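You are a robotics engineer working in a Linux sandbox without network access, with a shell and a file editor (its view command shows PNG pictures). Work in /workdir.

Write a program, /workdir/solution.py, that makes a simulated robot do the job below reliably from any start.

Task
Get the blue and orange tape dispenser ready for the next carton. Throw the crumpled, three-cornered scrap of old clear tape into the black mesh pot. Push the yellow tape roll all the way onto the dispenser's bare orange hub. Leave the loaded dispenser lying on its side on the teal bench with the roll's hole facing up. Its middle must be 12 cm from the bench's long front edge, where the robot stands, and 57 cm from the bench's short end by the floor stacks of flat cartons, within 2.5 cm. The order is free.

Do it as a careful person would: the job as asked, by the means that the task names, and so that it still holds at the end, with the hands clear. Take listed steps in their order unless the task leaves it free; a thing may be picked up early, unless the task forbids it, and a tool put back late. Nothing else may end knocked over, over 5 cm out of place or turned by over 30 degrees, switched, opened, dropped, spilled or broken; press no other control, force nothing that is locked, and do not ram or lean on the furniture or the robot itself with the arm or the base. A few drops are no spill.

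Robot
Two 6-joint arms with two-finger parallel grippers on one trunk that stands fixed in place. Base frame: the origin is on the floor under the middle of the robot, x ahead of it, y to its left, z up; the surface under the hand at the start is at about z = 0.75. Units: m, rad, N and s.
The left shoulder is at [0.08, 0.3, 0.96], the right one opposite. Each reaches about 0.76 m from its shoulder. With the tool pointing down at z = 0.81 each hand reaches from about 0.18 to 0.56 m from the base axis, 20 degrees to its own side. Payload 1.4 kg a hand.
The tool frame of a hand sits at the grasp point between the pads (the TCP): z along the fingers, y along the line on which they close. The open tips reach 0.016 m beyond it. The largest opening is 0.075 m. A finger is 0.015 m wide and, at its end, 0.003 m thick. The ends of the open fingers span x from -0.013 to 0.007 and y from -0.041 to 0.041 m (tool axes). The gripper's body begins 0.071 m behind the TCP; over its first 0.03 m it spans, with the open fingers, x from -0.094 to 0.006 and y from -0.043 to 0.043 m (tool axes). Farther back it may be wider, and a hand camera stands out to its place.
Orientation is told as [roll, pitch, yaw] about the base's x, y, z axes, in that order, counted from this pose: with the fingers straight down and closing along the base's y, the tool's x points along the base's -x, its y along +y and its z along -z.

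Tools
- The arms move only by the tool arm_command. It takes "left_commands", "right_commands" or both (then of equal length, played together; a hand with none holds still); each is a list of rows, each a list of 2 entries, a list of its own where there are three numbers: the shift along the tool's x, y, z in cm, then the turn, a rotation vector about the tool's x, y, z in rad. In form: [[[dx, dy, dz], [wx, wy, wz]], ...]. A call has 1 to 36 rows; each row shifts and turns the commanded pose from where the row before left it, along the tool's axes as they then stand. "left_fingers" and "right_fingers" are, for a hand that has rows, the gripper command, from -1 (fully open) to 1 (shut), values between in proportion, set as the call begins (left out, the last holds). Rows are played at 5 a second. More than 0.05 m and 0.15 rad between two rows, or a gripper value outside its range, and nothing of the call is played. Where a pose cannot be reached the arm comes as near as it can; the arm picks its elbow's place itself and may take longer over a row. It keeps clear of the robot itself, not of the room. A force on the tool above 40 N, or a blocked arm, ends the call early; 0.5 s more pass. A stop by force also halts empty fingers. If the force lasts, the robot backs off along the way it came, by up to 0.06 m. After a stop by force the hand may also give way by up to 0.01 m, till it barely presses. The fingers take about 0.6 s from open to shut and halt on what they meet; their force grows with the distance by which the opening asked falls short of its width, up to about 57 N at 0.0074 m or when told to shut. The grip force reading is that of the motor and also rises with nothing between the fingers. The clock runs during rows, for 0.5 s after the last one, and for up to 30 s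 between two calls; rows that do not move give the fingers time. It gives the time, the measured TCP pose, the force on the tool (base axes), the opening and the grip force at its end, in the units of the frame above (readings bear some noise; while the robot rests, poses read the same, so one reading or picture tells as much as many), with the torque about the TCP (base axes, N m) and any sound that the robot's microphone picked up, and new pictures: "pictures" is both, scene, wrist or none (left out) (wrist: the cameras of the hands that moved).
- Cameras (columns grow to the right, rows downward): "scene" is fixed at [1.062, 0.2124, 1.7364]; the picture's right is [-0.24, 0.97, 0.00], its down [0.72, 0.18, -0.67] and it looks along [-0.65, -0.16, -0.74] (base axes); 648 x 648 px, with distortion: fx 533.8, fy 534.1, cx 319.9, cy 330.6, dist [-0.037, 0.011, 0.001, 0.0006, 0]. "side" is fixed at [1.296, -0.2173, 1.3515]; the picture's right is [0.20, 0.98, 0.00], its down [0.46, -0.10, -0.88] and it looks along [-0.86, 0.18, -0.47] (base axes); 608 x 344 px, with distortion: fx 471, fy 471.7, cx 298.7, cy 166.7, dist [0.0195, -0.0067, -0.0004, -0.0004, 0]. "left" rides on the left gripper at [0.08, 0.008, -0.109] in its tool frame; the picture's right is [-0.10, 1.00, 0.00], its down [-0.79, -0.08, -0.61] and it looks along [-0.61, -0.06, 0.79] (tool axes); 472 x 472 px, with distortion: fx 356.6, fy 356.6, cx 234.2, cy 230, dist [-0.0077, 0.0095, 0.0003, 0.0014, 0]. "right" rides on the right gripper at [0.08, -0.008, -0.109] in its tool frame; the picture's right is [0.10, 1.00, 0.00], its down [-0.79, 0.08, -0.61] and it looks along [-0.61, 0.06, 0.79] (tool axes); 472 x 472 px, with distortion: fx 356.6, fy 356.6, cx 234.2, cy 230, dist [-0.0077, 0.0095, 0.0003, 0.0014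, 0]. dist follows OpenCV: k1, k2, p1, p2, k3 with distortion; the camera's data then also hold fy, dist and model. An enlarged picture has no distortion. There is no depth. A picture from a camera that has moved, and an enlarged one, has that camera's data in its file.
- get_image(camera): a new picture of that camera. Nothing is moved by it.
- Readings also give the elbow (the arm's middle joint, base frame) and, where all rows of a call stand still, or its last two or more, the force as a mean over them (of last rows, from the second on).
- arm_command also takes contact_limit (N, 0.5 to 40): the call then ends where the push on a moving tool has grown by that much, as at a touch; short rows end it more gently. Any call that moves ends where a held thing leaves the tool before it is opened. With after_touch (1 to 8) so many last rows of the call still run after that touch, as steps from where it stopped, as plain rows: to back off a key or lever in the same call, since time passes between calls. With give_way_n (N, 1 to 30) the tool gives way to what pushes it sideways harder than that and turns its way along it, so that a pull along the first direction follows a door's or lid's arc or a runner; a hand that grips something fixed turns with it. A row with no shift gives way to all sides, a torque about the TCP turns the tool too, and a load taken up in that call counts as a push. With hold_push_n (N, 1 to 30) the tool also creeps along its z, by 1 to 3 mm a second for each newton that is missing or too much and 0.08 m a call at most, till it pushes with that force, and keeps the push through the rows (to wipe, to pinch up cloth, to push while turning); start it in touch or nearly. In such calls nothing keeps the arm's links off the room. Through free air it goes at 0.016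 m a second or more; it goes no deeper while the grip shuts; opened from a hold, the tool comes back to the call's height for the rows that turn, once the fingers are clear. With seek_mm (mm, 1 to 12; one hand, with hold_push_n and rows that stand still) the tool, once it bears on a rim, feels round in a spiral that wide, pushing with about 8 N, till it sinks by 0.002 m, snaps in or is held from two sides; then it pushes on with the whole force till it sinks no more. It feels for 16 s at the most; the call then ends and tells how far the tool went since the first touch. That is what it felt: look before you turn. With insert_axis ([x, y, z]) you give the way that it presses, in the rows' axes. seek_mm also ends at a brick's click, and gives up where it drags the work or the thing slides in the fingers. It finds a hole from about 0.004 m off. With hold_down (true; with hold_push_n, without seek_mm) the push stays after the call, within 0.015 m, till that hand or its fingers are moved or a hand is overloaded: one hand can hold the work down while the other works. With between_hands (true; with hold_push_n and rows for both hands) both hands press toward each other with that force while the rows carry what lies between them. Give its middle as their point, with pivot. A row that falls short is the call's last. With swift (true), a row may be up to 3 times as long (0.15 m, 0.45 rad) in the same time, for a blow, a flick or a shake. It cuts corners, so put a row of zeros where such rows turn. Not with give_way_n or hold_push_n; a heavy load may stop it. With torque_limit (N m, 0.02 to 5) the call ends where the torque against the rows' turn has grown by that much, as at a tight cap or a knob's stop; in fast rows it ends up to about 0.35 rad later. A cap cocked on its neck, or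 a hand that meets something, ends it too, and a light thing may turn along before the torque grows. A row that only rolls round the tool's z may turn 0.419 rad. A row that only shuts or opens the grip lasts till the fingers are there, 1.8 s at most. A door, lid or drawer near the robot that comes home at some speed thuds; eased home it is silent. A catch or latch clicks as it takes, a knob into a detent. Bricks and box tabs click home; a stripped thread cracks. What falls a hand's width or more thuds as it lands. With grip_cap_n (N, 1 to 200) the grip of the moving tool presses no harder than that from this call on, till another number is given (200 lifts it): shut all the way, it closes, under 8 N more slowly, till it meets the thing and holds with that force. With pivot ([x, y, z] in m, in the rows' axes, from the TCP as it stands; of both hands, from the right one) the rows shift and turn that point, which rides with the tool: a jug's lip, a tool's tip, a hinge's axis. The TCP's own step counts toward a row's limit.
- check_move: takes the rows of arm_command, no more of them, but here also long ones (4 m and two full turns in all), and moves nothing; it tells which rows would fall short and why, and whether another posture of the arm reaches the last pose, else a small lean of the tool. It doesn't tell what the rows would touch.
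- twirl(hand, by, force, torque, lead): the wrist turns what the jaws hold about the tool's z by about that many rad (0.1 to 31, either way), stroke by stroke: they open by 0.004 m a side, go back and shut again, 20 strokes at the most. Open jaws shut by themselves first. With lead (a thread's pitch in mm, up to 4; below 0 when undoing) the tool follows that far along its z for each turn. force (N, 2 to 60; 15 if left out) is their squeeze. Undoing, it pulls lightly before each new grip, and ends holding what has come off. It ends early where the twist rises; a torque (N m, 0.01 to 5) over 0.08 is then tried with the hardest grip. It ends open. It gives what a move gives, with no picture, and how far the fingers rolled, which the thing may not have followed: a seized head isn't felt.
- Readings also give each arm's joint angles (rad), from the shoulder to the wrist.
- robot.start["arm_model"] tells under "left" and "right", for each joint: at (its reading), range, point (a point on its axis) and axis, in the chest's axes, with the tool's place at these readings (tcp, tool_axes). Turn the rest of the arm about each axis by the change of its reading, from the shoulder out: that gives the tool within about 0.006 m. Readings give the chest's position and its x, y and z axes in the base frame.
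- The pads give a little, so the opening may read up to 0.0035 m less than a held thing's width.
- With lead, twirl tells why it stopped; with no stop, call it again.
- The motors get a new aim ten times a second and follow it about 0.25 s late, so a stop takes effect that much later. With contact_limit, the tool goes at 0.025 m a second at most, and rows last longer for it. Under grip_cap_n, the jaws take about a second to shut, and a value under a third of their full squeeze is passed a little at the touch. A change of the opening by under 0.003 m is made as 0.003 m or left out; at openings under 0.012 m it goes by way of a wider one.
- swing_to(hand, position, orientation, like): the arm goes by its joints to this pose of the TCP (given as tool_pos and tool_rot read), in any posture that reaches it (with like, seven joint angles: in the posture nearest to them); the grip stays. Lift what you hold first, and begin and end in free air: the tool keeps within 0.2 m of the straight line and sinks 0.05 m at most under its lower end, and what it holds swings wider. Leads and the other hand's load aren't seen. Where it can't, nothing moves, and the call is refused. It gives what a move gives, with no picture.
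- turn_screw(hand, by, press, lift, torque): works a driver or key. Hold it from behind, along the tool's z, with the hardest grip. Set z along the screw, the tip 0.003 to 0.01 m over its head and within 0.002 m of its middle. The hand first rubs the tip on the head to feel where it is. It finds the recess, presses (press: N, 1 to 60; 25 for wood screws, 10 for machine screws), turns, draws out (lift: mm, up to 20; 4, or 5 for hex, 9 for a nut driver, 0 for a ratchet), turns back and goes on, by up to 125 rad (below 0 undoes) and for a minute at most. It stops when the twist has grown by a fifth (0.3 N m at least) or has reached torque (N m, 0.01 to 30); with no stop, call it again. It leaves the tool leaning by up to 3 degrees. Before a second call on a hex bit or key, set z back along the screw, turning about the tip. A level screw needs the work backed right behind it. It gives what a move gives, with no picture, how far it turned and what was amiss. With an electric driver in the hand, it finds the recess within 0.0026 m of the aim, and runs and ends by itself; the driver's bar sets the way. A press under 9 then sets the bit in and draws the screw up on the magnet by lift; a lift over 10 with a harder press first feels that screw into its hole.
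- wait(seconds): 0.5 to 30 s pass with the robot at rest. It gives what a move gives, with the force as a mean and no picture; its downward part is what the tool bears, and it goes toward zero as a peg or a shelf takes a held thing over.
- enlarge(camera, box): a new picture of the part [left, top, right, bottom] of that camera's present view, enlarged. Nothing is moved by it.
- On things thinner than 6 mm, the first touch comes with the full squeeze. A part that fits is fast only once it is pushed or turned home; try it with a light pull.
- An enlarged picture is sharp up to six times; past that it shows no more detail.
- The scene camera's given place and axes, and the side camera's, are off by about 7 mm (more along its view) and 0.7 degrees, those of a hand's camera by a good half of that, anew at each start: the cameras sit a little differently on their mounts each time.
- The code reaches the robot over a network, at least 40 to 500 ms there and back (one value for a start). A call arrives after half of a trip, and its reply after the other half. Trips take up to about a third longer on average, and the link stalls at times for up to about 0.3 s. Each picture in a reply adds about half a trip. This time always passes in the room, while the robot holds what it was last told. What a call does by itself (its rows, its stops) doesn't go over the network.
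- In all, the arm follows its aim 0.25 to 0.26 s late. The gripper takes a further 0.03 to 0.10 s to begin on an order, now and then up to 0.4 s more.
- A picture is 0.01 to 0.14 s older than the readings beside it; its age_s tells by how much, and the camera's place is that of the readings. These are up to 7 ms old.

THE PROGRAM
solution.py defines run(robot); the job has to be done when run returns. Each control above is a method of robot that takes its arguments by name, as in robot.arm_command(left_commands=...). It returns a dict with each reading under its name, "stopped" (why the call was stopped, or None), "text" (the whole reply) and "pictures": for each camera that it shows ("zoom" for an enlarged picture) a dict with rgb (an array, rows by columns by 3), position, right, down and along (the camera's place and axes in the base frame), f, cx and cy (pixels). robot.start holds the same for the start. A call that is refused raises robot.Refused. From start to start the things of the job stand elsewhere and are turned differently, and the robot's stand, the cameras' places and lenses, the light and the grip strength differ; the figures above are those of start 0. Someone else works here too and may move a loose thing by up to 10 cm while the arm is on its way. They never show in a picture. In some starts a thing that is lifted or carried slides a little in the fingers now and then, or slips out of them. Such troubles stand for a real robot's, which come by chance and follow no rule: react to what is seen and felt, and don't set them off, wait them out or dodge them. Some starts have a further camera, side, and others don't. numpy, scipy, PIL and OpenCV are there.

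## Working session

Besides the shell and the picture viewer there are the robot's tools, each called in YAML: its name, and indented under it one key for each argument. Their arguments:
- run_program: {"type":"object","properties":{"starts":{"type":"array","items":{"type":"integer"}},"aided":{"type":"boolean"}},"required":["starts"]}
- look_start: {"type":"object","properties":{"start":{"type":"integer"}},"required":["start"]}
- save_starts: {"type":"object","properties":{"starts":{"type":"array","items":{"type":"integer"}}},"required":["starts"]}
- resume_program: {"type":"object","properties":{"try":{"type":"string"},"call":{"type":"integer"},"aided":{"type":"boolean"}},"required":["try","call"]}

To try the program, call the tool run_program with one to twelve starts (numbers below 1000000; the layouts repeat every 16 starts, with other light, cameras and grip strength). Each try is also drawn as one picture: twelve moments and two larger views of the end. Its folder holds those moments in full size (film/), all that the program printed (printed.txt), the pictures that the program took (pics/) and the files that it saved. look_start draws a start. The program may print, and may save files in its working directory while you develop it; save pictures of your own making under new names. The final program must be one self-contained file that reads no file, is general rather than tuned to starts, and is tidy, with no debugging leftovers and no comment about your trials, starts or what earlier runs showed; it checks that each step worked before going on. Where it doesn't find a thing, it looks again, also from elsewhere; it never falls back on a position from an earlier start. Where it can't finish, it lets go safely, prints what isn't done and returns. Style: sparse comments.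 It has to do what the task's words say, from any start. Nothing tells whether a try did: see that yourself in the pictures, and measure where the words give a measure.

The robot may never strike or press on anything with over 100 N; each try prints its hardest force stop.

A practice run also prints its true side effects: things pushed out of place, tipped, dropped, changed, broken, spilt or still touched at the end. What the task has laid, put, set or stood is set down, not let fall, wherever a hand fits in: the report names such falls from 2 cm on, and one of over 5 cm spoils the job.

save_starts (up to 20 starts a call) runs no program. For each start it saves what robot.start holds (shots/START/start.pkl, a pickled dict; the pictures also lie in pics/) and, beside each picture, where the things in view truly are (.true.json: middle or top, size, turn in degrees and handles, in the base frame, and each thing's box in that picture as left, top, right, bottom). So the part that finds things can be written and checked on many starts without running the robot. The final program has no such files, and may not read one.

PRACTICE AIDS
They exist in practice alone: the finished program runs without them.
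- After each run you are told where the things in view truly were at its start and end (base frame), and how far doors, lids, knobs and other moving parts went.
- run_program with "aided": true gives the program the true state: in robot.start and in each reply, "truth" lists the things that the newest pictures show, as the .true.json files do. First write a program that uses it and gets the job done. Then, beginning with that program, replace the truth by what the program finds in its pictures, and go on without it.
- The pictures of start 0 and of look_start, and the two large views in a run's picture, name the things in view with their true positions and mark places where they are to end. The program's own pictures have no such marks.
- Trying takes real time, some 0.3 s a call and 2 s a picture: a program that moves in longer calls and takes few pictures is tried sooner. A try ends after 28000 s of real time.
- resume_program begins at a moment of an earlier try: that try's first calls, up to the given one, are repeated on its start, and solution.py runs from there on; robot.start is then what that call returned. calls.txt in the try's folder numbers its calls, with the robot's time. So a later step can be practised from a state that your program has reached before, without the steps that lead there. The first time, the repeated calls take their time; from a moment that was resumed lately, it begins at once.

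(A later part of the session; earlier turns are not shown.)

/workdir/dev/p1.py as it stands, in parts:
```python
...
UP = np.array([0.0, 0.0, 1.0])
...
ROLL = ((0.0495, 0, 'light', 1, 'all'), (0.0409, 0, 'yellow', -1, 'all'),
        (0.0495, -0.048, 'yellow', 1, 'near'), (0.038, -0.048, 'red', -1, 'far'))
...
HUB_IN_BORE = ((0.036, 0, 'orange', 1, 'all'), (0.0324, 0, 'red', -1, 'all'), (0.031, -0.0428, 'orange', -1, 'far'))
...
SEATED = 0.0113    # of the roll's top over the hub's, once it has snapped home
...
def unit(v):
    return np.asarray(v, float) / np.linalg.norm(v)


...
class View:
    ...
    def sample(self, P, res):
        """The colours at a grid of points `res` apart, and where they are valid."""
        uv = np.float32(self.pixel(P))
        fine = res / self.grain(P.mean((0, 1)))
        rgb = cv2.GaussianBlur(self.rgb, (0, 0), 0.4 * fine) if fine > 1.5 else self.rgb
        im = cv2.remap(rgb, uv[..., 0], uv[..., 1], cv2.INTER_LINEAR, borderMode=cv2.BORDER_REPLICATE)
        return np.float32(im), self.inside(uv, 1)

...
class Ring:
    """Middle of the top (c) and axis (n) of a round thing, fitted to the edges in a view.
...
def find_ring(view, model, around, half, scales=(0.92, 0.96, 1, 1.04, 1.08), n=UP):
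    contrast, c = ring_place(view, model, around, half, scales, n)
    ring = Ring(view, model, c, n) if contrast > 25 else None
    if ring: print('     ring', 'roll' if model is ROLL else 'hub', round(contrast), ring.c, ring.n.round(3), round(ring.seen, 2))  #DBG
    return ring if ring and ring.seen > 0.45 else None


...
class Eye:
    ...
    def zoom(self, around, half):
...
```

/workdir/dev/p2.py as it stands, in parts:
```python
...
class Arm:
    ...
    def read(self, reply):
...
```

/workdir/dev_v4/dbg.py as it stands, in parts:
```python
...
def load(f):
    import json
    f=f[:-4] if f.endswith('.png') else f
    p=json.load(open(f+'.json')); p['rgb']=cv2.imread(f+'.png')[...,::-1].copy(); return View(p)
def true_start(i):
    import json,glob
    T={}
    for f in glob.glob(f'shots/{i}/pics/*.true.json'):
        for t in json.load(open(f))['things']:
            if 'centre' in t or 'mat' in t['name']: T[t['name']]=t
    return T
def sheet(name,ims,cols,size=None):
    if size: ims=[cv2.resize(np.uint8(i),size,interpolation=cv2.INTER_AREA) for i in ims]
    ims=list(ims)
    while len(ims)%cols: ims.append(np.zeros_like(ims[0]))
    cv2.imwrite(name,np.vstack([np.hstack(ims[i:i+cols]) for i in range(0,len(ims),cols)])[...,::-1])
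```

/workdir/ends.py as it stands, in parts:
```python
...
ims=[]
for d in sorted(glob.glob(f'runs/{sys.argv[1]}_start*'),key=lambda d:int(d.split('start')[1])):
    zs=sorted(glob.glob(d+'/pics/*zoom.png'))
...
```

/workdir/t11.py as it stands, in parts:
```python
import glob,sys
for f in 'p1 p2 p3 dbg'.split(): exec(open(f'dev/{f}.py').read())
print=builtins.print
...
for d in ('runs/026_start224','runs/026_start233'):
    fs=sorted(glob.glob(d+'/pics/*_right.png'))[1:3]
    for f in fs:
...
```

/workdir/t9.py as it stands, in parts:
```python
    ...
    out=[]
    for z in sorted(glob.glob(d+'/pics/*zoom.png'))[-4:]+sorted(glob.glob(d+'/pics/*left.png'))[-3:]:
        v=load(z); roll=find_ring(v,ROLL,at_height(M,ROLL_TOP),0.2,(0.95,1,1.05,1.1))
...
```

run_program:
  starts: [236,237,238,239,240,241,242,243,244,245,246,247]

```text
start 236: the program ran to its end; ended at 158 s after 71 calls; force stops 0; side effects: none; picture: runs/028_start236/film.png
truly, at the start (base frame, m): crumpled tape scrap middle [0.321, -0.084, 0.755], turned 30.0 degrees; pen pot top [0.344, -0.228, 0.754], turned 14.0 degrees; tape hub middle [0.49, -0.006, 0.773], turned to 0.0 degrees (shut 0.0, open 360.0); tape dispenser middle [0.502, -0.031, 0.78], turned 120.0 degrees; teal bench mat top [0.38, 0.07, 0.75], turned -90.0 degrees; pen pot middle [0.344, -0.228, 0.799], turned 14.0 degrees; marker pen middle [0.45, 0.4, 0.759], turned -90.0 degrees; new tape roll middle [0.4, 0.15, 0.774], turned -90.0 degrees; sleeve offcut middle [0.58, -0.339, 0.747], turned -90.0 degrees; sleeve offcut middle [0.555, -0.41, 0.751], turned -90.0 degrees; sleeve offcut middle [0.585, -0.296, 0.747], turned -90.0 degrees; sleeve offcut middle [0.582, -0.348, 0.75], turned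 -89.0 degrees; sleeve offcut middle [0.599, -0.395, 0.747], turned -90.0 degrees; sleeve offcut middle [0.621, -0.294, 0.747], turned -90.0 degrees; sleeve snippet middle [0.558, 0.486, 0.751], turned -90.0 degrees; sleeve offcut middle [0.613, -0.156, 0.745], turned -90.0 degrees
truly, at the end (base frame, m): crumpled tape scrap middle [0.335, -0.226, 0.774], turned -165.0 degrees; pen pot top [0.344, -0.228, 0.754], turned 14.0 degrees; tape hub middle [0.297, 0.025, 0.773], turned to 2.2 degrees (shut 0.0, open 360.0); tape dispenser middle [0.31, 0.001, 0.78], turned 123.0 degrees; teal bench mat top [0.38, 0.07, 0.75], turned -90.0 degrees; marker pen middle [0.45, 0.4, 0.759], turned -90.0 degrees; pen pot middle [0.344, -0.228, 0.799], turned 14.0 degrees; sleeve offcut middle [0.555, -0.41, 0.751], turned -90.0 degrees; sleeve snippet middle [0.558, 0.486, 0.751], turned -90.0 degrees; sleeve offcut middle [0.582, -0.348, 0.75], turned -89.0 degrees; sleeve offcut middle [0.599, -0.395, 0.747], turned -90.0 degrees; sleeve offcut middle [0.58, -0.339, 0.747], turned -90.0 degrees
truly, parts that move: tape hub turns from 0 (shut) to 360 (open) degrees: 0 at the start, 0 to 2.2 on the way, 2.2 at the end; tape brake turns from 0 (shut) to 7 (open) degrees: -0 at the start, -0 to -0 on the way, -0 at the end; pressure roller turns from 0 (shut) to 360 (open) degrees: 0 at the start, -0.6 to 0.1 on the way, -0.6 at the end
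Done.

start 237: the program ran to its end; ended at 171 s after 70 calls; force stops 1, the hardest at 43 N; side effects: none; picture: runs/028_start237/film.png
truly, at the start (base frame, m): crumpled tape scrap middle [0.277, -0.072, 0.755], turned -139.0 degrees; pen pot top [0.477, -0.203, 0.754], turned -85.0 degrees; tape hub middle [0.441, -0.04, 0.773], turned to -0.1 degrees (shut 0.0, open 360.0); tape dispenser middle [0.452, -0.065, 0.78], turned 118.0 degrees; teal bench mat top [0.38, 0.02, 0.75], turned -90.0 degrees; marker pen middle [0.45, 0.35, 0.759], turned -90.0 degrees; pen pot middle [0.477, -0.203, 0.799], turned -85.0 degrees; new tape roll middle [0.4, 0.1, 0.774], turned -90.0 degrees; sleeve offcut middle [0.585, -0.346, 0.747], turned -90.0 degrees; sleeve offcut middle [0.58, -0.389, 0.747], turned -90.0 degrees; sleeve offcut middle [0.582, -0.398, 0.75], turned -89.0 degrees; pressure roller middle [0.507, -0.093, 0.78], turned to 0.0 degrees (shut 0.0, open 360.0); sleeve offcut middle [0.555, -0.46, 0.751], turned -90.0 degrees; tape brake middle [0.4, -0.062, 0.78], turned to -0.0 degrees (shut 0.0, open 7.0); sleeve offcut middle [0.621, -0.344, 0.747], turned -90.0 degrees; sleeve offcut middle [0.613, -0.206, 0.745], turned -90.0 degrees
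truly, at the end (base frame, m): crumpled tape scrap middle [0.481, -0.205, 0.773], turned 132.0 degrees; pen pot top [0.477, -0.203, 0.754], turned -84.0 degrees; tape hub middle [0.306, -0.019, 0.773], turned to -4.6 degrees (shut 0.0, open 360.0); tape dispenser middle [0.319, -0.042, 0.78], turned 122.0 degrees; teal bench mat top [0.38, 0.02, 0.75], turned -90.0 degrees; marker pen middle [0.45, 0.35, 0.759], turned -90.0 degrees; sleeve offcut middle [0.555, -0.46, 0.751], turned -90.0 degrees; pen pot middle [0.477, -0.203, 0.799], turned -84.0 degrees; sleeve offcut middle [0.582, -0.398, 0.75], turned -89.0 degrees; sleeve offcut middle [0.58, -0.389, 0.747], turned -90.0 degrees; sleeve offcut middle [0.599, -0.445, 0.747], turned -90.0 degrees; sleeve offcut middle [0.585, -0.346, 0.747], turned -90.0 degrees; sleeve snippet middle [0.555, 0.72, 0.752], turned -90.0 degrees
truly, parts that move: tape hub turns from 0 (shut) to 360 (open) degrees: -0.1 at the start, -4.8 to 3 on the way, -4.6 at the end; pressure roller turns from 0 (shut) to 360 (open) degrees: 0 at the start, -0.2 to 0 on the way, -0.1 at the end; tape brake turns from 0 (shut) to 7 (open) degrees: -0 at the start, -0 to -0 on the way, -0 at the end
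the left hand was stopped: stopped in row 12 (left hand): the force on the tool passed its limit at 43 N (the readings are from after the stop); the commanded pose is now the measured one
Done.

start 238: the program ran to its end; ended at 180 s after 69 calls; force stops 0; side effects: none; picture: runs/028_start238/film.png
truly, at the start (base frame, m): crumpled tape scrap middle [0.363, -0.192, 0.755], turned 142.0 degrees; pen pot top [0.488, -0.255, 0.754], turned 111.0 degrees; tape hub middle [0.504, 0.073, 0.773], turned to -0.1 degrees (shut 0.0, open 360.0); tape dispenser middle [0.515, 0.048, 0.78], turned 118.0 degrees; teal bench mat top [0.43, 0.12, 0.75], turned -90.0 degrees; pen pot middle [0.488, -0.255, 0.799], turned 111.0 degrees; new tape roll middle [0.45, 0.2, 0.774], turned -90.0 degrees; marker pen middle [0.5, 0.45, 0.759], turned -90.0 degrees; sleeve offcut middle [0.605, -0.36, 0.751], turned -90.0 degrees; sleeve offcut middle [0.632, -0.298, 0.75], turned -89.0 degrees; sleeve offcut middle [0.63, -0.289, 0.747], turned -90.0 degrees; sleeve offcut middle [0.635, -0.246, 0.747], turned -90.0 degrees; tape brake middle [0.463, 0.051, 0.78], turned to -0.0 degrees (shut 0.0, open 7.0); sleeve offcut middle [0.649, -0.345, 0.747], turned -90.0 degrees; sleeve offcut middle [0.671, -0.244, 0.747], turned -90.0 degrees; sleeve snippet middle [0.608, 0.536, 0.751], turned -90.0 degrees
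truly, at the end (base frame, m): crumpled tape scrap middle [0.487, -0.256, 0.781], turned 90.0 degrees; pen pot top [0.488, -0.255, 0.754], turned 112.0 degrees; tape hub middle [0.355, 0.082, 0.773], turned to 14.0 degrees (shut 0.0, open 360.0); tape dispenser middle [0.366, 0.058, 0.78], turned 117.0 degrees; teal bench mat top [0.43, 0.12, 0.75], turned -90.0 degrees; marker pen middle [0.5, 0.45, 0.759], turned -90.0 degrees; pen pot middle [0.488, -0.255, 0.799], turned 112.0 degrees; sleeve snippet middle [0.608, 0.536, 0.751], turned -90.0 degrees
truly, parts that move: tape hub turns from 0 (shut) to 360 (open) degrees: -0.1 at the start, -0.1 to 14.3 on the way, 14 at the end; tape brake turns from 0 (shut) to 7 (open) degrees: -0 at the start, -0 to -0 on the way, -0 at the end; pressure roller turns from 0 (shut) to 360 (open) degrees: 0 at the start, -0.4 to 0 on the way, -0.1 at the end
Done.

start 239: the program ran to its end; ended at 151 s after 70 calls; force stops 0; side effects: none; picture: runs/028_start239/film.png
truly, at the start (base frame, m): crumpled tape scrap middle [0.339, -0.092, 0.755], turned 96.0 degrees; pen pot top [0.498, -0.168, 0.754], turned -78.0 degrees; tape hub middle [0.415, 0.056, 0.773], turned to -0.1 degrees (shut 0.0, open 360.0); tape dispenser middle [0.426, 0.031, 0.78], turned 118.0 degrees; teal bench mat top [0.38, 0.12, 0.75], turned -90.0 degrees; new tape roll middle [0.4, 0.2, 0.774], turned -90.0 degrees; pen pot middle [0.498, -0.168, 0.799], turned -78.0 degrees; marker pen middle [0.45, 0.45, 0.759], turned -90.0 degrees; sleeve offcut middle [0.555, -0.36, 0.751], turned -90.0 degrees; sleeve offcut middle [0.582, -0.298, 0.75], turned -89.0 degrees; sleeve offcut middle [0.58, -0.289, 0.747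], turned -90.0 degrees; sleeve offcut middle [0.585, -0.246, 0.747], turned -90.0 degrees; sleeve offcut middle [0.599, -0.345, 0.747], turned -90.0 degrees; sleeve offcut middle [0.621, -0.244, 0.747], turned -90.0 degrees; tape brake middle [0.374, 0.034, 0.78], turned to -0.0 degrees (shut 0.0, open 7.0); sleeve offcut middle [0.613, -0.106, 0.745], turned -90.0 degrees
truly, at the end (base frame, m): crumpled tape scrap middle [0.496, -0.196, 0.794], turned 170.0 degrees; pen pot top [0.498, -0.168, 0.754], turned -78.0 degrees; tape hub middle [0.304, 0.082, 0.773], turned to 3.9 degrees (shut 0.0, open 360.0); tape dispenser middle [0.316, 0.058, 0.78], turned 122.0 degrees; teal bench mat top [0.38, 0.12, 0.75], turned -90.0 degrees; marker pen middle [0.45, 0.45, 0.759], turned -90.0 degrees; sleeve offcut middle [0.555, -0.36, 0.751], turned -90.0 degrees; new tape roll middle [0.304, 0.082, 0.78], turned -90.0 degrees
truly, parts that move: tape hub turns from 0 (shut) to 360 (open) degrees: -0.1 at the start, -0.1 to 6.4 on the way, 3.9 at the end; tape brake turns from 0 (shut) to 7 (open) degrees: -0 at the start, -0 to -0 on the way, -0 at the end; pressure roller turns from 0 (shut) to 360 (open) degrees: 0 at the start, 0 to 0.4 on the way, 0.4 at the end
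Done.

start 240: the program ran to its end; ended at 164 s after 70 calls; force stops 0; side effects: none; picture: runs/028_start240/film.png
truly, at the start (base frame, m): crumpled tape scrap middle [0.361, -0.091, 0.755], turned -90.0 degrees; pen pot top [0.519, -0.156, 0.754], turned -122.0 degrees; tape hub middle [0.506, 0.025, 0.773], turned to -0.1 degrees (shut 0.0, open 360.0); tape dispenser middle [0.517, 0.0, 0.78], turned 118.0 degrees; teal bench mat top [0.43, 0.07, 0.75], turned -90.0 degrees; marker pen middle [0.5, 0.4, 0.759], turned -90.0 degrees; new tape roll middle [0.45, 0.15, 0.774], turned -90.0 degrees; pen pot middle [0.519, -0.156, 0.799], turned -122.0 degrees; sleeve offcut middle [0.605, -0.41, 0.751], turned -90.0 degrees; sleeve offcut middle [0.63, -0.339, 0.747], turned -90.0 degrees; sleeve offcut middle [0.632, -0.348, 0.75], turned -89.0 degrees; sleeve offcut middle [0.635, -0.296, 0.747], turned -90.0 degrees; sleeve offcut middle [0.649, -0.395, 0.747], turned -90.0 degrees; sleeve offcut middle [0.671, -0.294, 0.747], turned -90.0 degrees; tape brake middle [0.465, 0.003, 0.78], turned to -0.0 degrees (shut 0.0, open 7.0); sleeve offcut middle [0.663, -0.156, 0.745], turned -90.0 degrees
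truly, at the end (base frame, m): crumpled tape scrap middle [0.518, -0.156, 0.772], turned -61.0 degrees; pen pot top [0.519, -0.156, 0.754], turned -122.0 degrees; tape hub middle [0.358, 0.022, 0.773], turned to 3.5 degrees (shut 0.0, open 360.0); tape dispenser middle [0.37, -0.002, 0.78], turned 122.0 degrees; teal bench mat top [0.43, 0.07, 0.75], turned -90.0 degrees; marker pen middle [0.5, 0.4, 0.759], turned -90.0 degrees; sleeve offcut middle [0.605, -0.41, 0.751], turned -90.0 degrees
truly, parts that move: tape hub turns from 0 (shut) to 360 (open) degrees: -0.1 at the start, -0.1 to 7.7 on the way, 3.5 at the end; tape brake turns from 0 (shut) to 7 (open) degrees: -0 at the start, -0 to -0 on the way, -0 at the end; pressure roller turns from 0 (shut) to 360 (open) degrees: 0 at the start, -0.5 to 0 on the way, -0.5 at the end
Done.

start 241: the program ran to its end; ended at 176 s after 70 calls; force stops 0; side effects: none; picture: runs/028_start241/film.png
truly, at the start (base frame, m): crumpled tape scrap middle [0.384, -0.057, 0.755], turned -164.0 degrees; pen pot top [0.43, -0.284, 0.754], turned 39.0 degrees; tape hub middle [0.517, 0.01, 0.773], turned to -0.1 degrees (shut 0.0, open 360.0); tape dispenser middle [0.528, -0.015, 0.78], turned 118.0 degrees; teal bench mat top [0.43, 0.07, 0.75], turned -90.0 degrees; pen pot middle [0.43, -0.284, 0.799], turned 39.0 degrees; marker pen middle [0.5, 0.4, 0.759], turned -90.0 degrees; new tape roll middle [0.45, 0.15, 0.774], turned -90.0 degrees; sleeve offcut middle [0.605, -0.41, 0.751], turned -90.0 degrees; sleeve offcut middle [0.63, -0.339, 0.747], turned -90.0 degrees; sleeve offcut middle [0.632, -0.348, 0.75], turned -89.0 degrees; sleeve offcut middle [0.635, -0.296,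 0.747], turned -90.0 degrees; sleeve offcut middle [0.649, -0.395, 0.747], turned -90.0 degrees; sleeve offcut middle [0.671, -0.294, 0.747], turned -90.0 degrees; sleeve snippet middle [0.608, 0.486, 0.751], turned -90.0 degrees; tape brake middle [0.476, -0.012, 0.78], turned to -0.0 degrees (shut 0.0, open 7.0)
truly, at the end (base frame, m): crumpled tape scrap middle [0.429, -0.284, 0.78], turned 69.0 degrees; pen pot top [0.43, -0.284, 0.754], turned 40.0 degrees; tape hub middle [0.353, 0.025, 0.773], turned to 15.6 degrees (shut 0.0, open 360.0); tape dispenser middle [0.365, 0.0, 0.78], turned 119.0 degrees; teal bench mat top [0.43, 0.07, 0.75], turned -90.0 degrees; pen pot middle [0.43, -0.284, 0.799], turned 40.0 degrees; marker pen middle [0.5, 0.4, 0.759], turned -90.0 degrees; sleeve snippet middle [0.608, 0.486, 0.751], turned -90.0 degrees; sleeve offcut middle [0.605, -0.41, 0.751], turned -90.0 degrees
truly, parts that move: tape hub turns from 0 (shut) to 360 (open) degrees: -0.1 at the start, -0.1 to 16.8 on the way, 15.6 at the end; tape brake turns from 0 (shut) to 7 (open) degrees: -0 at the start, -0 to -0 on the way, -0 at the end; pressure roller turns from 0 (shut) to 360 (open) degrees: 0 at the start, -0.3 to 0 on the way, -0.3 at the end
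Done.

start 242: the program ran to its end; ended at 154 s after 70 calls; force stops 0; side effects: none; picture: runs/028_start242/film.png
truly, at the start (base frame, m): crumpled tape scrap middle [0.327, -0.034, 0.755], turned 10.0 degrees; pen pot top [0.526, -0.232, 0.754], turned 61.0 degrees; tape hub middle [0.513, -0.012, 0.773], turned to -0.1 degrees (shut 0.0, open 360.0); tape dispenser middle [0.524, -0.037, 0.78], turned 118.0 degrees; teal bench mat top [0.43, 0.07, 0.75], turned -90.0 degrees; pen pot middle [0.526, -0.232, 0.799], turned 61.0 degrees; marker pen middle [0.5, 0.4, 0.759], turned -90.0 degrees; new tape roll middle [0.45, 0.15, 0.774], turned -90.0 degrees; sleeve offcut middle [0.605, -0.41, 0.751], turned -90.0 degrees; sleeve offcut middle [0.63, -0.339, 0.747], turned -90.0 degrees; sleeve offcut middle [0.632, -0.348, 0.75], turned -89.0 degrees; sleeve offcut middle [0.635, -0.296, 0.747], turned -90.0 degrees; tape brake middle [0.472, -0.034, 0.78], turned to -0.0 degrees (shut 0.0, open 7.0); sleeve offcut middle [0.649, -0.395, 0.747], turned -90.0 degrees; sleeve offcut middle [0.671, -0.294, 0.747], turned -90.0 degrees; sleeve snippet middle [0.608, 0.486, 0.751], turned -90.0 degrees
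truly, at the end (base frame, m): crumpled tape scrap middle [0.524, -0.221, 0.775], turned 125.0 degrees; pen pot top [0.526, -0.232, 0.754], turned 61.0 degrees; tape hub middle [0.354, 0.033, 0.773], turned to 2.2 degrees (shut 0.0, open 360.0); tape dispenser middle [0.366, 0.008, 0.78], turned 121.0 degrees; teal bench mat top [0.43, 0.07, 0.75], turned -90.0 degrees; marker pen middle [0.5, 0.4, 0.759], turned -90.0 degrees; pen pot middle [0.526, -0.232, 0.799], turned 61.0 degrees; sleeve snippet middle [0.608, 0.486, 0.751], turned -90.0 degrees; sleeve offcut middle [0.605, -0.41, 0.751], turned -90.0 degrees
truly, parts that move: tape hub turns from 0 (shut) to 360 (open) degrees: -0.1 at the start, -0.1 to 5.8 on the way, 2.2 at the end; tape brake turns from 0 (shut) to 7 (open) degrees: -0 at the start, -0 to -0 on the way, -0 at the end; pressure roller turns from 0 (shut) to 360 (open) degrees: 0 at the start, -0.1 to 0.3 on the way, -0 at the end
Done.

start 243: the program ran to its end; ended at 155 s after 69 calls; force stops 0; side effects: none; picture: runs/028_start243/film.png
truly, at the start (base frame, m): crumpled tape scrap middle [0.406, -0.015, 0.755], turned 144.0 degrees; pen pot top [0.519, -0.251, 0.754], turned 152.0 degrees; tape hub middle [0.561, 0.072, 0.773], turned to -0.1 degrees (shut 0.0, open 360.0); tape dispenser middle [0.572, 0.047, 0.78], turned 118.0 degrees; teal bench mat top [0.48, 0.12, 0.75], turned -90.0 degrees; pen pot middle [0.519, -0.251, 0.799], turned 152.0 degrees; new tape roll middle [0.5, 0.2, 0.774], turned -90.0 degrees; marker pen middle [0.55, 0.45, 0.759], turned -90.0 degrees; tape brake middle [0.52, 0.05, 0.78], turned to -0.0 degrees (shut 0.0, open 7.0); sleeve offcut middle [0.655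, -0.36, 0.751], turned -90.0 degrees; sleeve offcut middle [0.68, -0.289, 0.747], turned -90.0 degrees; sleeve offcut middle [0.682, -0.298, 0.75], turned -89.0 degrees; sleeve offcut middle [0.685, -0.246, 0.747], turned -90.0 degrees; sleeve offcut middle [0.699, -0.345, 0.747], turned -90.0 degrees; sleeve offcut middle [0.721, -0.244, 0.747], turned -90.0 degrees; pressure roller middle [0.627, 0.019, 0.78], turned to 0.0 degrees (shut 0.0, open 360.0)
truly, at the end (base frame, m): crumpled tape scrap middle [0.519, -0.252, 0.78], turned 152.0 degrees; pen pot top [0.519, -0.251, 0.754], turned 152.0 degrees; tape hub middle [0.407, 0.085, 0.773], turned to 7.2 degrees (shut 0.0, open 360.0); tape dispenser middle [0.419, 0.061, 0.78], turned 122.0 degrees; teal bench mat top [0.48, 0.12, 0.75], turned -90.0 degrees; marker pen middle [0.55, 0.45, 0.759], turned -90.0 degrees; pen pot middle [0.519, -0.251, 0.799], turned 152.0 degrees
truly, parts that move: tape hub turns from 0 (shut) to 360 (open) degrees: -0.1 at the start, -0.1 to 7.4 on the way, 7.2 at the end; tape brake turns from 0 (shut) to 7 (open) degrees: -0 at the start, -0 to -0 on the way, -0 at the end; pressure roller turns from 0 (shut) to 360 (open) degrees: 0 at the start, 0 to 0.7 on the way, 0.7 at the end
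Done.

start 244: the program ran to its end; ended at 173 s after 70 calls; force stops 0; side effects: none; picture: runs/028_start244/film.png
truly, at the start (base frame, m): crumpled tape scrap middle [0.306, 0.021, 0.755], turned 15.0 degrees; pen pot top [0.485, -0.169, 0.754], turned -56.0 degrees; tape hub middle [0.443, 0.049, 0.773], turned to -0.1 degrees (shut 0.0, open 360.0); tape dispenser middle [0.454, 0.024, 0.78], turned 118.0 degrees; teal bench mat top [0.43, 0.12, 0.75], turned -90.0 degrees; new tape roll middle [0.45, 0.2, 0.774], turned -90.0 degrees; pen pot middle [0.485, -0.169, 0.799], turned -56.0 degrees; marker pen middle [0.5, 0.45, 0.759], turned -90.0 degrees; sleeve offcut middle [0.605, -0.36, 0.751], turned -90.0 degrees; sleeve offcut middle [0.632, -0.298, 0.75], turned -89.0 degrees; sleeve offcut middle [0.63, -0.289, 0.747], turned -90.0 degrees; sleeve offcut middle [0.635, -0.246, 0.747], turned -90.0 degrees; sleeve offcut middle [0.649, -0.345, 0.747], turned -90.0 degrees; tape brake middle [0.402, 0.027, 0.78], turned to -0.0 degrees (shut 0.0, open 7.0); sleeve offcut middle [0.671, -0.244, 0.747], turned -90.0 degrees; pressure roller middle [0.509, -0.004, 0.78], turned to 0.0 degrees (shut 0.0, open 360.0)
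truly, at the end (base frame, m): crumpled tape scrap middle [0.479, -0.169, 0.781], turned -32.0 degrees; tape hub middle [0.354, 0.077, 0.773], turned to 5.0 degrees (shut 0.0, open 360.0); tape dispenser middle [0.366, 0.053, 0.78], turned 121.0 degrees; teal bench mat top [0.43, 0.12, 0.75], turned -90.0 degrees; marker pen middle [0.5, 0.45, 0.759], turned -90.0 degrees; pen pot middle [0.485, -0.169, 0.799], turned -56.0 degrees; sleeve offcut middle [0.605, -0.36, 0.751], turned -90.0 degrees; sleeve snippet middle [0.608, 0.536, 0.751], turned -90.0 degrees
truly, parts that move: tape hub turns from 0 (shut) to 360 (open) degrees: -0.1 at the start, -0.1 to 6 on the way, 5 at the end; tape brake turns from 0 (shut) to 7 (open) degrees: -0 at the start, -0 to -0 on the way, -0 at the end; pressure roller turns from 0 (shut) to 360 (open) degrees: 0 at the start, -0.1 to 0.2 on the way, 0.2 at the end
Done.

start 245: the program ran to its end; ended at 151 s after 70 calls; force stops 0; side effects: none; picture: runs/028_start245/film.png
truly, at the start (base frame, m): crumpled tape scrap middle [0.243, -0.209, 0.755], turned -67.0 degrees; pen pot top [0.374, -0.239, 0.754], turned 117.0 degrees; tape hub middle [0.491, 0.065, 0.773], turned to -0.0 degrees (shut 0.0, open 360.0); tape dispenser middle [0.503, 0.041, 0.78], turned 120.0 degrees; teal bench mat top [0.38, 0.12, 0.75], turned -90.0 degrees; pen pot middle [0.374, -0.239, 0.799], turned 117.0 degrees; new tape roll middle [0.4, 0.2, 0.774], turned -90.0 degrees; marker pen middle [0.45, 0.45, 0.759], turned -90.0 degrees; sleeve offcut middle [0.555, -0.36, 0.751], turned -90.0 degrees; sleeve offcut middle [0.582, -0.298, 0.75], turned -89.0 degrees; sleeve offcut middle [0.58, -0.289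, 0.747], turned -90.0 degrees; sleeve offcut middle [0.585, -0.246, 0.747], turned -90.0 degrees; sleeve offcut middle [0.599, -0.345, 0.747], turned -90.0 degrees; sleeve offcut middle [0.621, -0.244, 0.747], turned -90.0 degrees; tape brake middle [0.452, 0.041, 0.78], turned to -0.0 degrees (shut 0.0, open 7.0); sleeve offcut middle [0.613, -0.106, 0.745], turned -90.0 degrees
truly, at the end (base frame, m): crumpled tape scrap middle [0.365, -0.239, 0.774], turned -153.0 degrees; pen pot top [0.374, -0.239, 0.754], turned 117.0 degrees; tape hub middle [0.304, 0.081, 0.773], turned to 1.0 degrees (shut 0.0, open 360.0); tape dispenser middle [0.317, 0.058, 0.78], turned 122.0 degrees; teal bench mat top [0.38, 0.12, 0.75], turned -90.0 degrees; marker pen middle [0.45, 0.45, 0.759], turned -90.0 degrees; pen pot middle [0.374, -0.239, 0.799], turned 117.0 degrees; sleeve offcut middle [0.555, -0.36, 0.751], turned -90.0 degrees; sleeve offcut middle [0.599, -0.345, 0.747], turned -90.0 degrees; sleeve offcut middle [0.582, -0.298, 0.75], turned -89.0 degrees; sleeve offcut middle [0.58, -0.289, 0.747], turned -90.0 degrees
truly, parts that move: tape hub turns from 0 (shut) to 360 (open) degrees: -0 at the start, -0 to 1.7 on the way, 1 at the end; tape brake turns from 0 (shut) to 7 (open) degrees: -0 at the start, -0 to -0 on the way, -0 at the end; pressure roller turns from 0 (shut) to 360 (open) degrees: 0 at the start, -0.1 to 0 on the way, -0.1 at the end
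Done.

start 246: the program ran to its end; ended at 183 s after 81 calls; force stops 0; side effects: none; picture: runs/028_start246/film.png
truly, at the start (base frame, m): crumpled tape scrap middle [0.368, -0.251, 0.755], turned -49.0 degrees; pen pot top [0.522, -0.236, 0.754], turned -142.0 degrees; tape hub middle [0.437, -0.03, 0.773], turned to -0.1 degrees (shut 0.0, open 360.0); tape dispenser middle [0.448, -0.055, 0.78], turned 118.0 degrees; teal bench mat top [0.43, 0.02, 0.75], turned -90.0 degrees; pen pot middle [0.522, -0.236, 0.799], turned -142.0 degrees; marker pen middle [0.5, 0.35, 0.759], turned -90.0 degrees; new tape roll middle [0.45, 0.1, 0.774], turned -90.0 degrees; pressure roller middle [0.503, -0.083, 0.78], turned to 0.0 degrees (shut 0.0, open 360.0); tape brake middle [0.396, -0.052, 0.78], turned to -0.0 degrees (shut 0.0, open 7.0); sleeve offcut middle [0.635, -0.346, 0.747], turned -90.0 degrees; sleeve offcut middle [0.63, -0.389, 0.747], turned -90.0 degrees; sleeve offcut middle [0.632, -0.398, 0.75], turned -89.0 degrees; sleeve offcut middle [0.605, -0.46, 0.751], turned -90.0 degrees; sleeve offcut middle [0.671, -0.344, 0.747], turned -90.0 degrees; sleeve offcut middle [0.663, -0.206, 0.745], turned -90.0 degrees
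truly, at the end (base frame, m): crumpled tape scrap middle [0.521, -0.236, 0.772], turned -80.0 degrees; pen pot top [0.522, -0.236, 0.754], turned -142.0 degrees; tape hub middle [0.353, -0.014, 0.773], turned to -2.8 degrees (shut 0.0, open 360.0); tape dispenser middle [0.366, -0.039, 0.78], turned 121.0 degrees; teal bench mat top [0.43, 0.02, 0.75], turned -90.0 degrees; marker pen middle [0.5, 0.35, 0.759], turned -90.0 degrees; pen pot middle [0.522, -0.236, 0.799], turned -142.0 degrees; sleeve offcut middle [0.605, -0.46, 0.751], turned -90.0 degrees
truly, parts that move: tape hub turns from 0 (shut) to 360 (open) degrees: -0.1 at the start, -3.2 to 2.1 on the way, -2.8 at the end; pressure roller turns from 0 (shut) to 360 (open) degrees: 0 at the start, 0 to 0.1 on the way, 0.1 at the end; tape brake turns from 0 (shut) to 7 (open) degrees: -0 at the start, -0 to -0 on the way, -0 at the end
the left hand was stopped: stopped in row 6 (left hand): the held thing left the tool; the commanded pose is now the measured one
Done.

start 247: the program ran to its end; ended at 155 s after 71 calls; force stops 0; side effects: none; picture: runs/028_start247/film.png
truly, at the start (base frame, m): crumpled tape scrap middle [0.368, -0.253, 0.755], turned 127.0 degrees; pen pot top [0.51, -0.286, 0.754], turned -6.0 degrees; tape hub middle [0.46, -0.029, 0.773], turned to -0.1 degrees (shut 0.0, open 360.0); tape dispenser middle [0.471, -0.054, 0.78], turned 118.0 degrees; teal bench mat top [0.43, 0.02, 0.75], turned -90.0 degrees; pen pot middle [0.51, -0.286, 0.799], turned -6.0 degrees; marker pen middle [0.5, 0.35, 0.759], turned -90.0 degrees; new tape roll middle [0.45, 0.1, 0.774], turned -90.0 degrees; tape brake middle [0.419, -0.051, 0.78],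 turned to -0.0 degrees (shut 0.0, open 7.0); pressure roller middle [0.526, -0.082, 0.78], turned to 0.0 degrees (shut 0.0, open 360.0); sleeve offcut middle [0.635, -0.346, 0.747], turned -90.0 degrees; sleeve snippet middle [0.608, 0.436, 0.751], turned -90.0 degrees; sleeve offcut middle [0.63, -0.389, 0.747], turned -90.0 degrees; sleeve offcut middle [0.632, -0.398, 0.75], turned -89.0 degrees; sleeve offcut middle [0.605, -0.46, 0.751], turned -90.0 degrees; sleeve offcut middle [0.671, -0.344, 0.747], turned -90.0 degrees
truly, at the end (base frame, m): crumpled tape scrap middle [0.509, -0.287, 0.781], turned 67.0 degrees; pen pot top [0.51, -0.286, 0.754], turned -6.0 degrees; tape hub middle [0.354, -0.028, 0.773], turned to 1.2 degrees (shut 0.0, open 360.0); tape dispenser middle [0.368, -0.051, 0.78], turned 125.0 degrees; teal bench mat top [0.43, 0.02, 0.75], turned -90.0 degrees; marker pen middle [0.5, 0.35, 0.759], turned -90.0 degrees; pen pot middle [0.51, -0.286, 0.799], turned -6.0 degrees; sleeve offcut middle [0.605, -0.46, 0.751], turned -90.0 degrees; sleeve snippet middle [0.608, 0.436, 0.751], turned -90.0 degrees
truly, parts that move: tape hub turns from 0 (shut) to 360 (open) degrees: -0.1 at the start, -0.1 to 5.8 on the way, 1.2 at the end; tape brake turns from 0 (shut) to 7 (open) degrees: -0 at the start, -0 to -0 on the way, -0 at the end; pressure roller turns from 0 (shut) to 360 (open) degrees: 0 at the start, -0.4 to 0 on the way, -0.2 at the end
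Done.
```

```bash
cd /workdir; cat > fin.py <<'E'
import sys,glob,cv2,numpy as np,re
for f in 'p1 p2 p3 dbg'.split(): exec(open(f'dev/{f}.py').read())
import builtins
print=lambda *a:None
ims=[]
for d in sorted(glob.glob(f'runs/{sys.argv[1]}_start*'),key=lambda d:int(d.split('start')[1])):
    n=int(d.split('start')[1])
    vs=[load(z) for z in sorted(glob.glob(d+'/pics/*zoom.png'))[-2:]]; v=max(vs,key=lambda v:v.pos[2]-v.pos[0])
    M=np.array(true_start(n%16)['teal bench mat']['top'])
    c=M+[0,-0.18,0.03]; dd=unit(c-v.pos); r=unit(np.cross(dd,UP)); u=np.cross(dd,r)
    P=c+np.linspace(-0.27,0.27,450)[None,:,None]*r+np.linspace(-0.16,0.16,267)[:,None,None]*u
    im=np.uint8(v.sample(P,0.0012)[0]).copy()
    w=load(sorted(glob.glob(d+'/pics/*_left.png')+glob.glob(d+'/pics/*_right.png'))[-1])
    roll=find_ring(w,ROLL,M+[-0.075,-0.04,0.056],0.1,np.arange(0.8,1.25,0.04))
    seat='?'
    if roll:
        rim=Ring(w,HUB_IN_BORE,roll.c-SEATED*roll.n,roll.n,free=3,hidden=roll.hides); seat=round(1000*(roll.c-rim.c)@roll.n,1)
    calls=open(d+'/calls.txt').read().splitlines()
    builtins.print(n,'roll top over hub top, mm:',seat)
    cv2.putText(im,f"{n} seat {seat}",(3,12),0,0.45,(255,255,0),1); ims.append(im)
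sheet('v/a.png',ims,4)
E
python fin.py 028
```

```text
236 roll top over hub top, mm: 11.4
237 roll top over hub top, mm: 11.3
238 roll top over hub top, mm: 11.3
239 roll top over hub top, mm: 11.4
240 roll top over hub top, mm: 11.2
241 roll top over hub top, mm: 11.6
242 roll top over hub top, mm: 11.4
243 roll top over hub top, mm: 11.4
244 roll top over hub top, mm: 11.5
245 roll top over hub top, mm: 11.5
246 roll top over hub top, mm: 11.3
247 roll top over hub top, mm: 11.8
```

View /workdir/v/a.png

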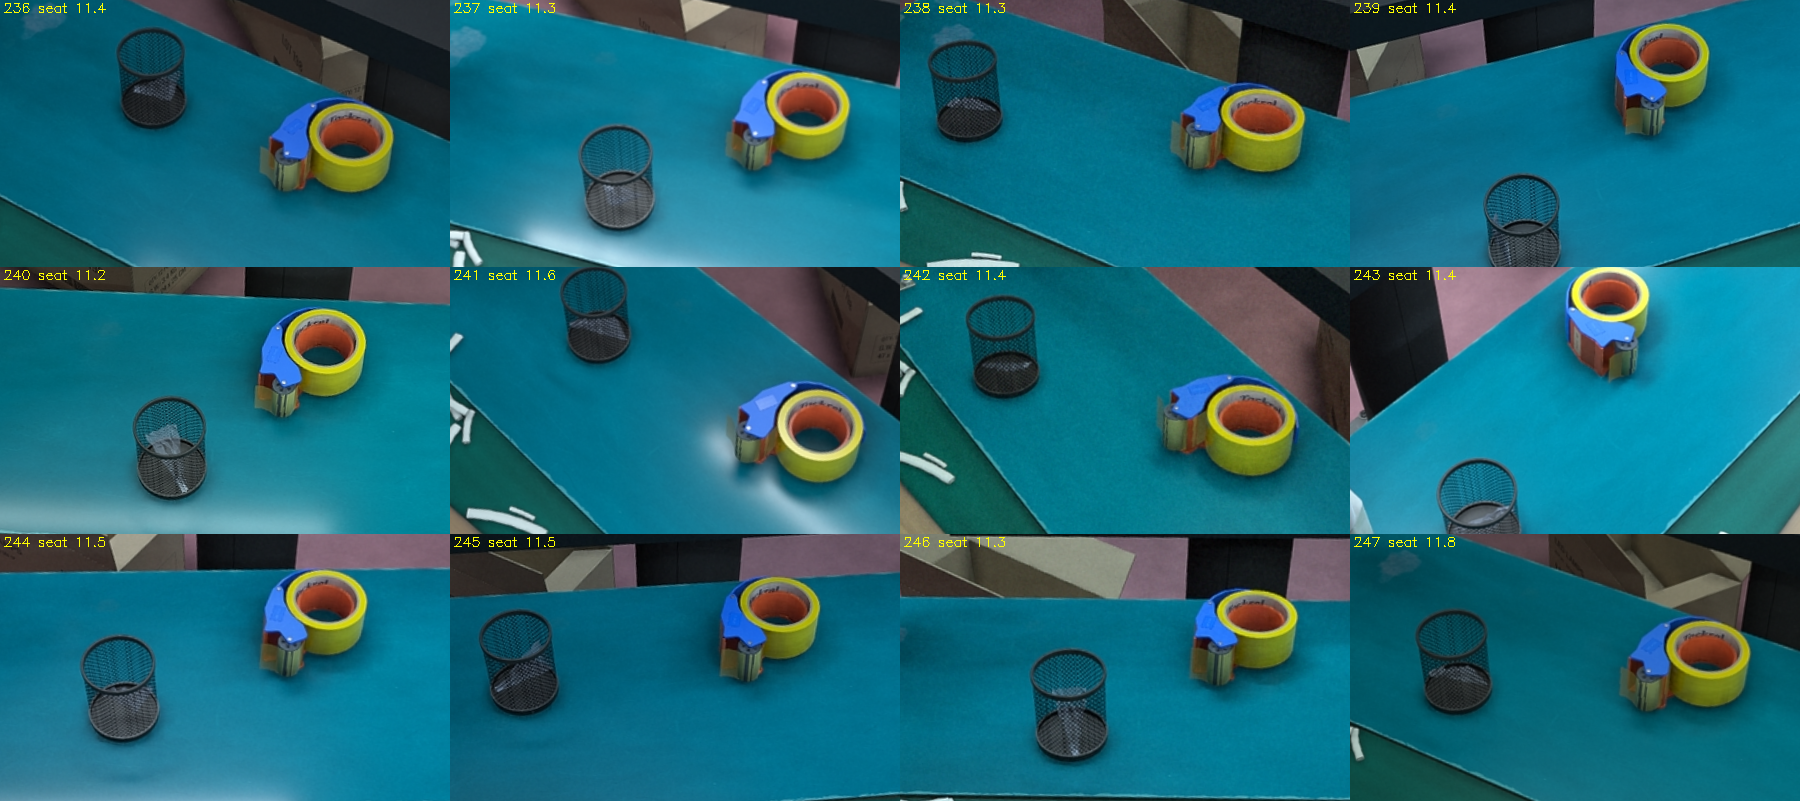

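View /workdir/runs/028_start239/film.png

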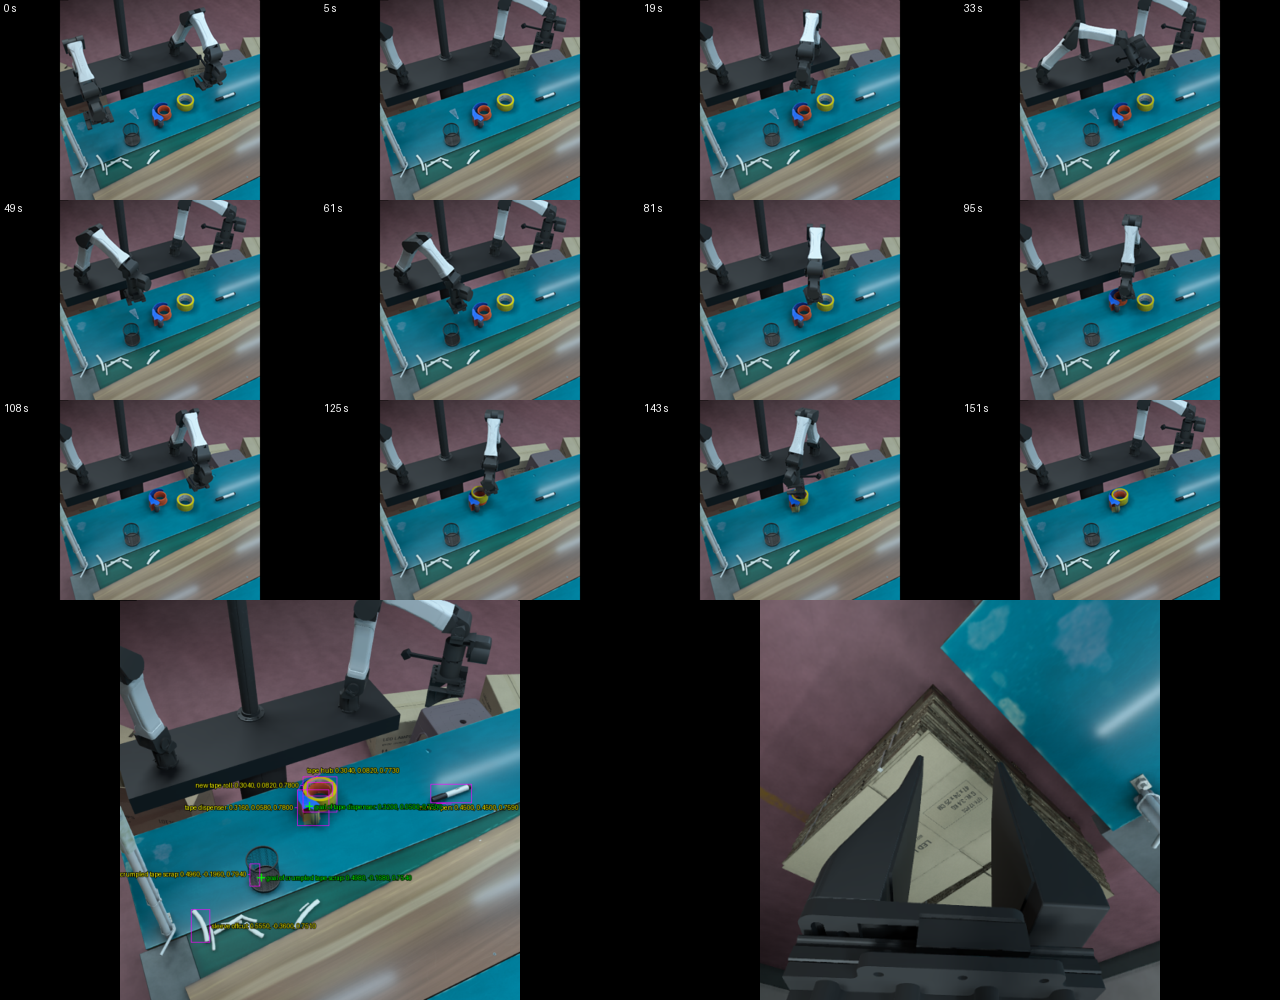

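```bash
cd /workdir; cat > t12.py <<'E'
import sys,glob
for f in 'p1 p2 p3 dbg'.split(): exec(open(f'dev/{f}.py').read())
print=builtins.print
d='runs/028_start239'; pot=np.array([0.498,-0.168,0.8]); ims=[]
fs=sorted(glob.glob(d+'/pics/*_right.png'))[-2:]+sorted(glob.glob(d+'/pics/*zoom.png'))[-2:]
for f in fs:
    v=load(f); dd=unit(pot-v.pos); r=unit(np.cross(dd,UP)); u=np.cross(dd,r)
    s=np.linspace(-0.1,0.1,420); P=pot+s[None,:,None]*r+s[:,None,None]*u
    ims.append(np.uint8(255*(v.sample(P,0.0005)[0]/255)**0.7))
print(fs); sheet('v/a.png',ims,4)
E
python t12.py
```

```text
['runs/028_start239/pics/039_right.png', 'runs/028_start239/pics/044_right.png', 'runs/028_start239/pics/089_zoom.png', 'runs/028_start239/pics/090_zoom.png']
```

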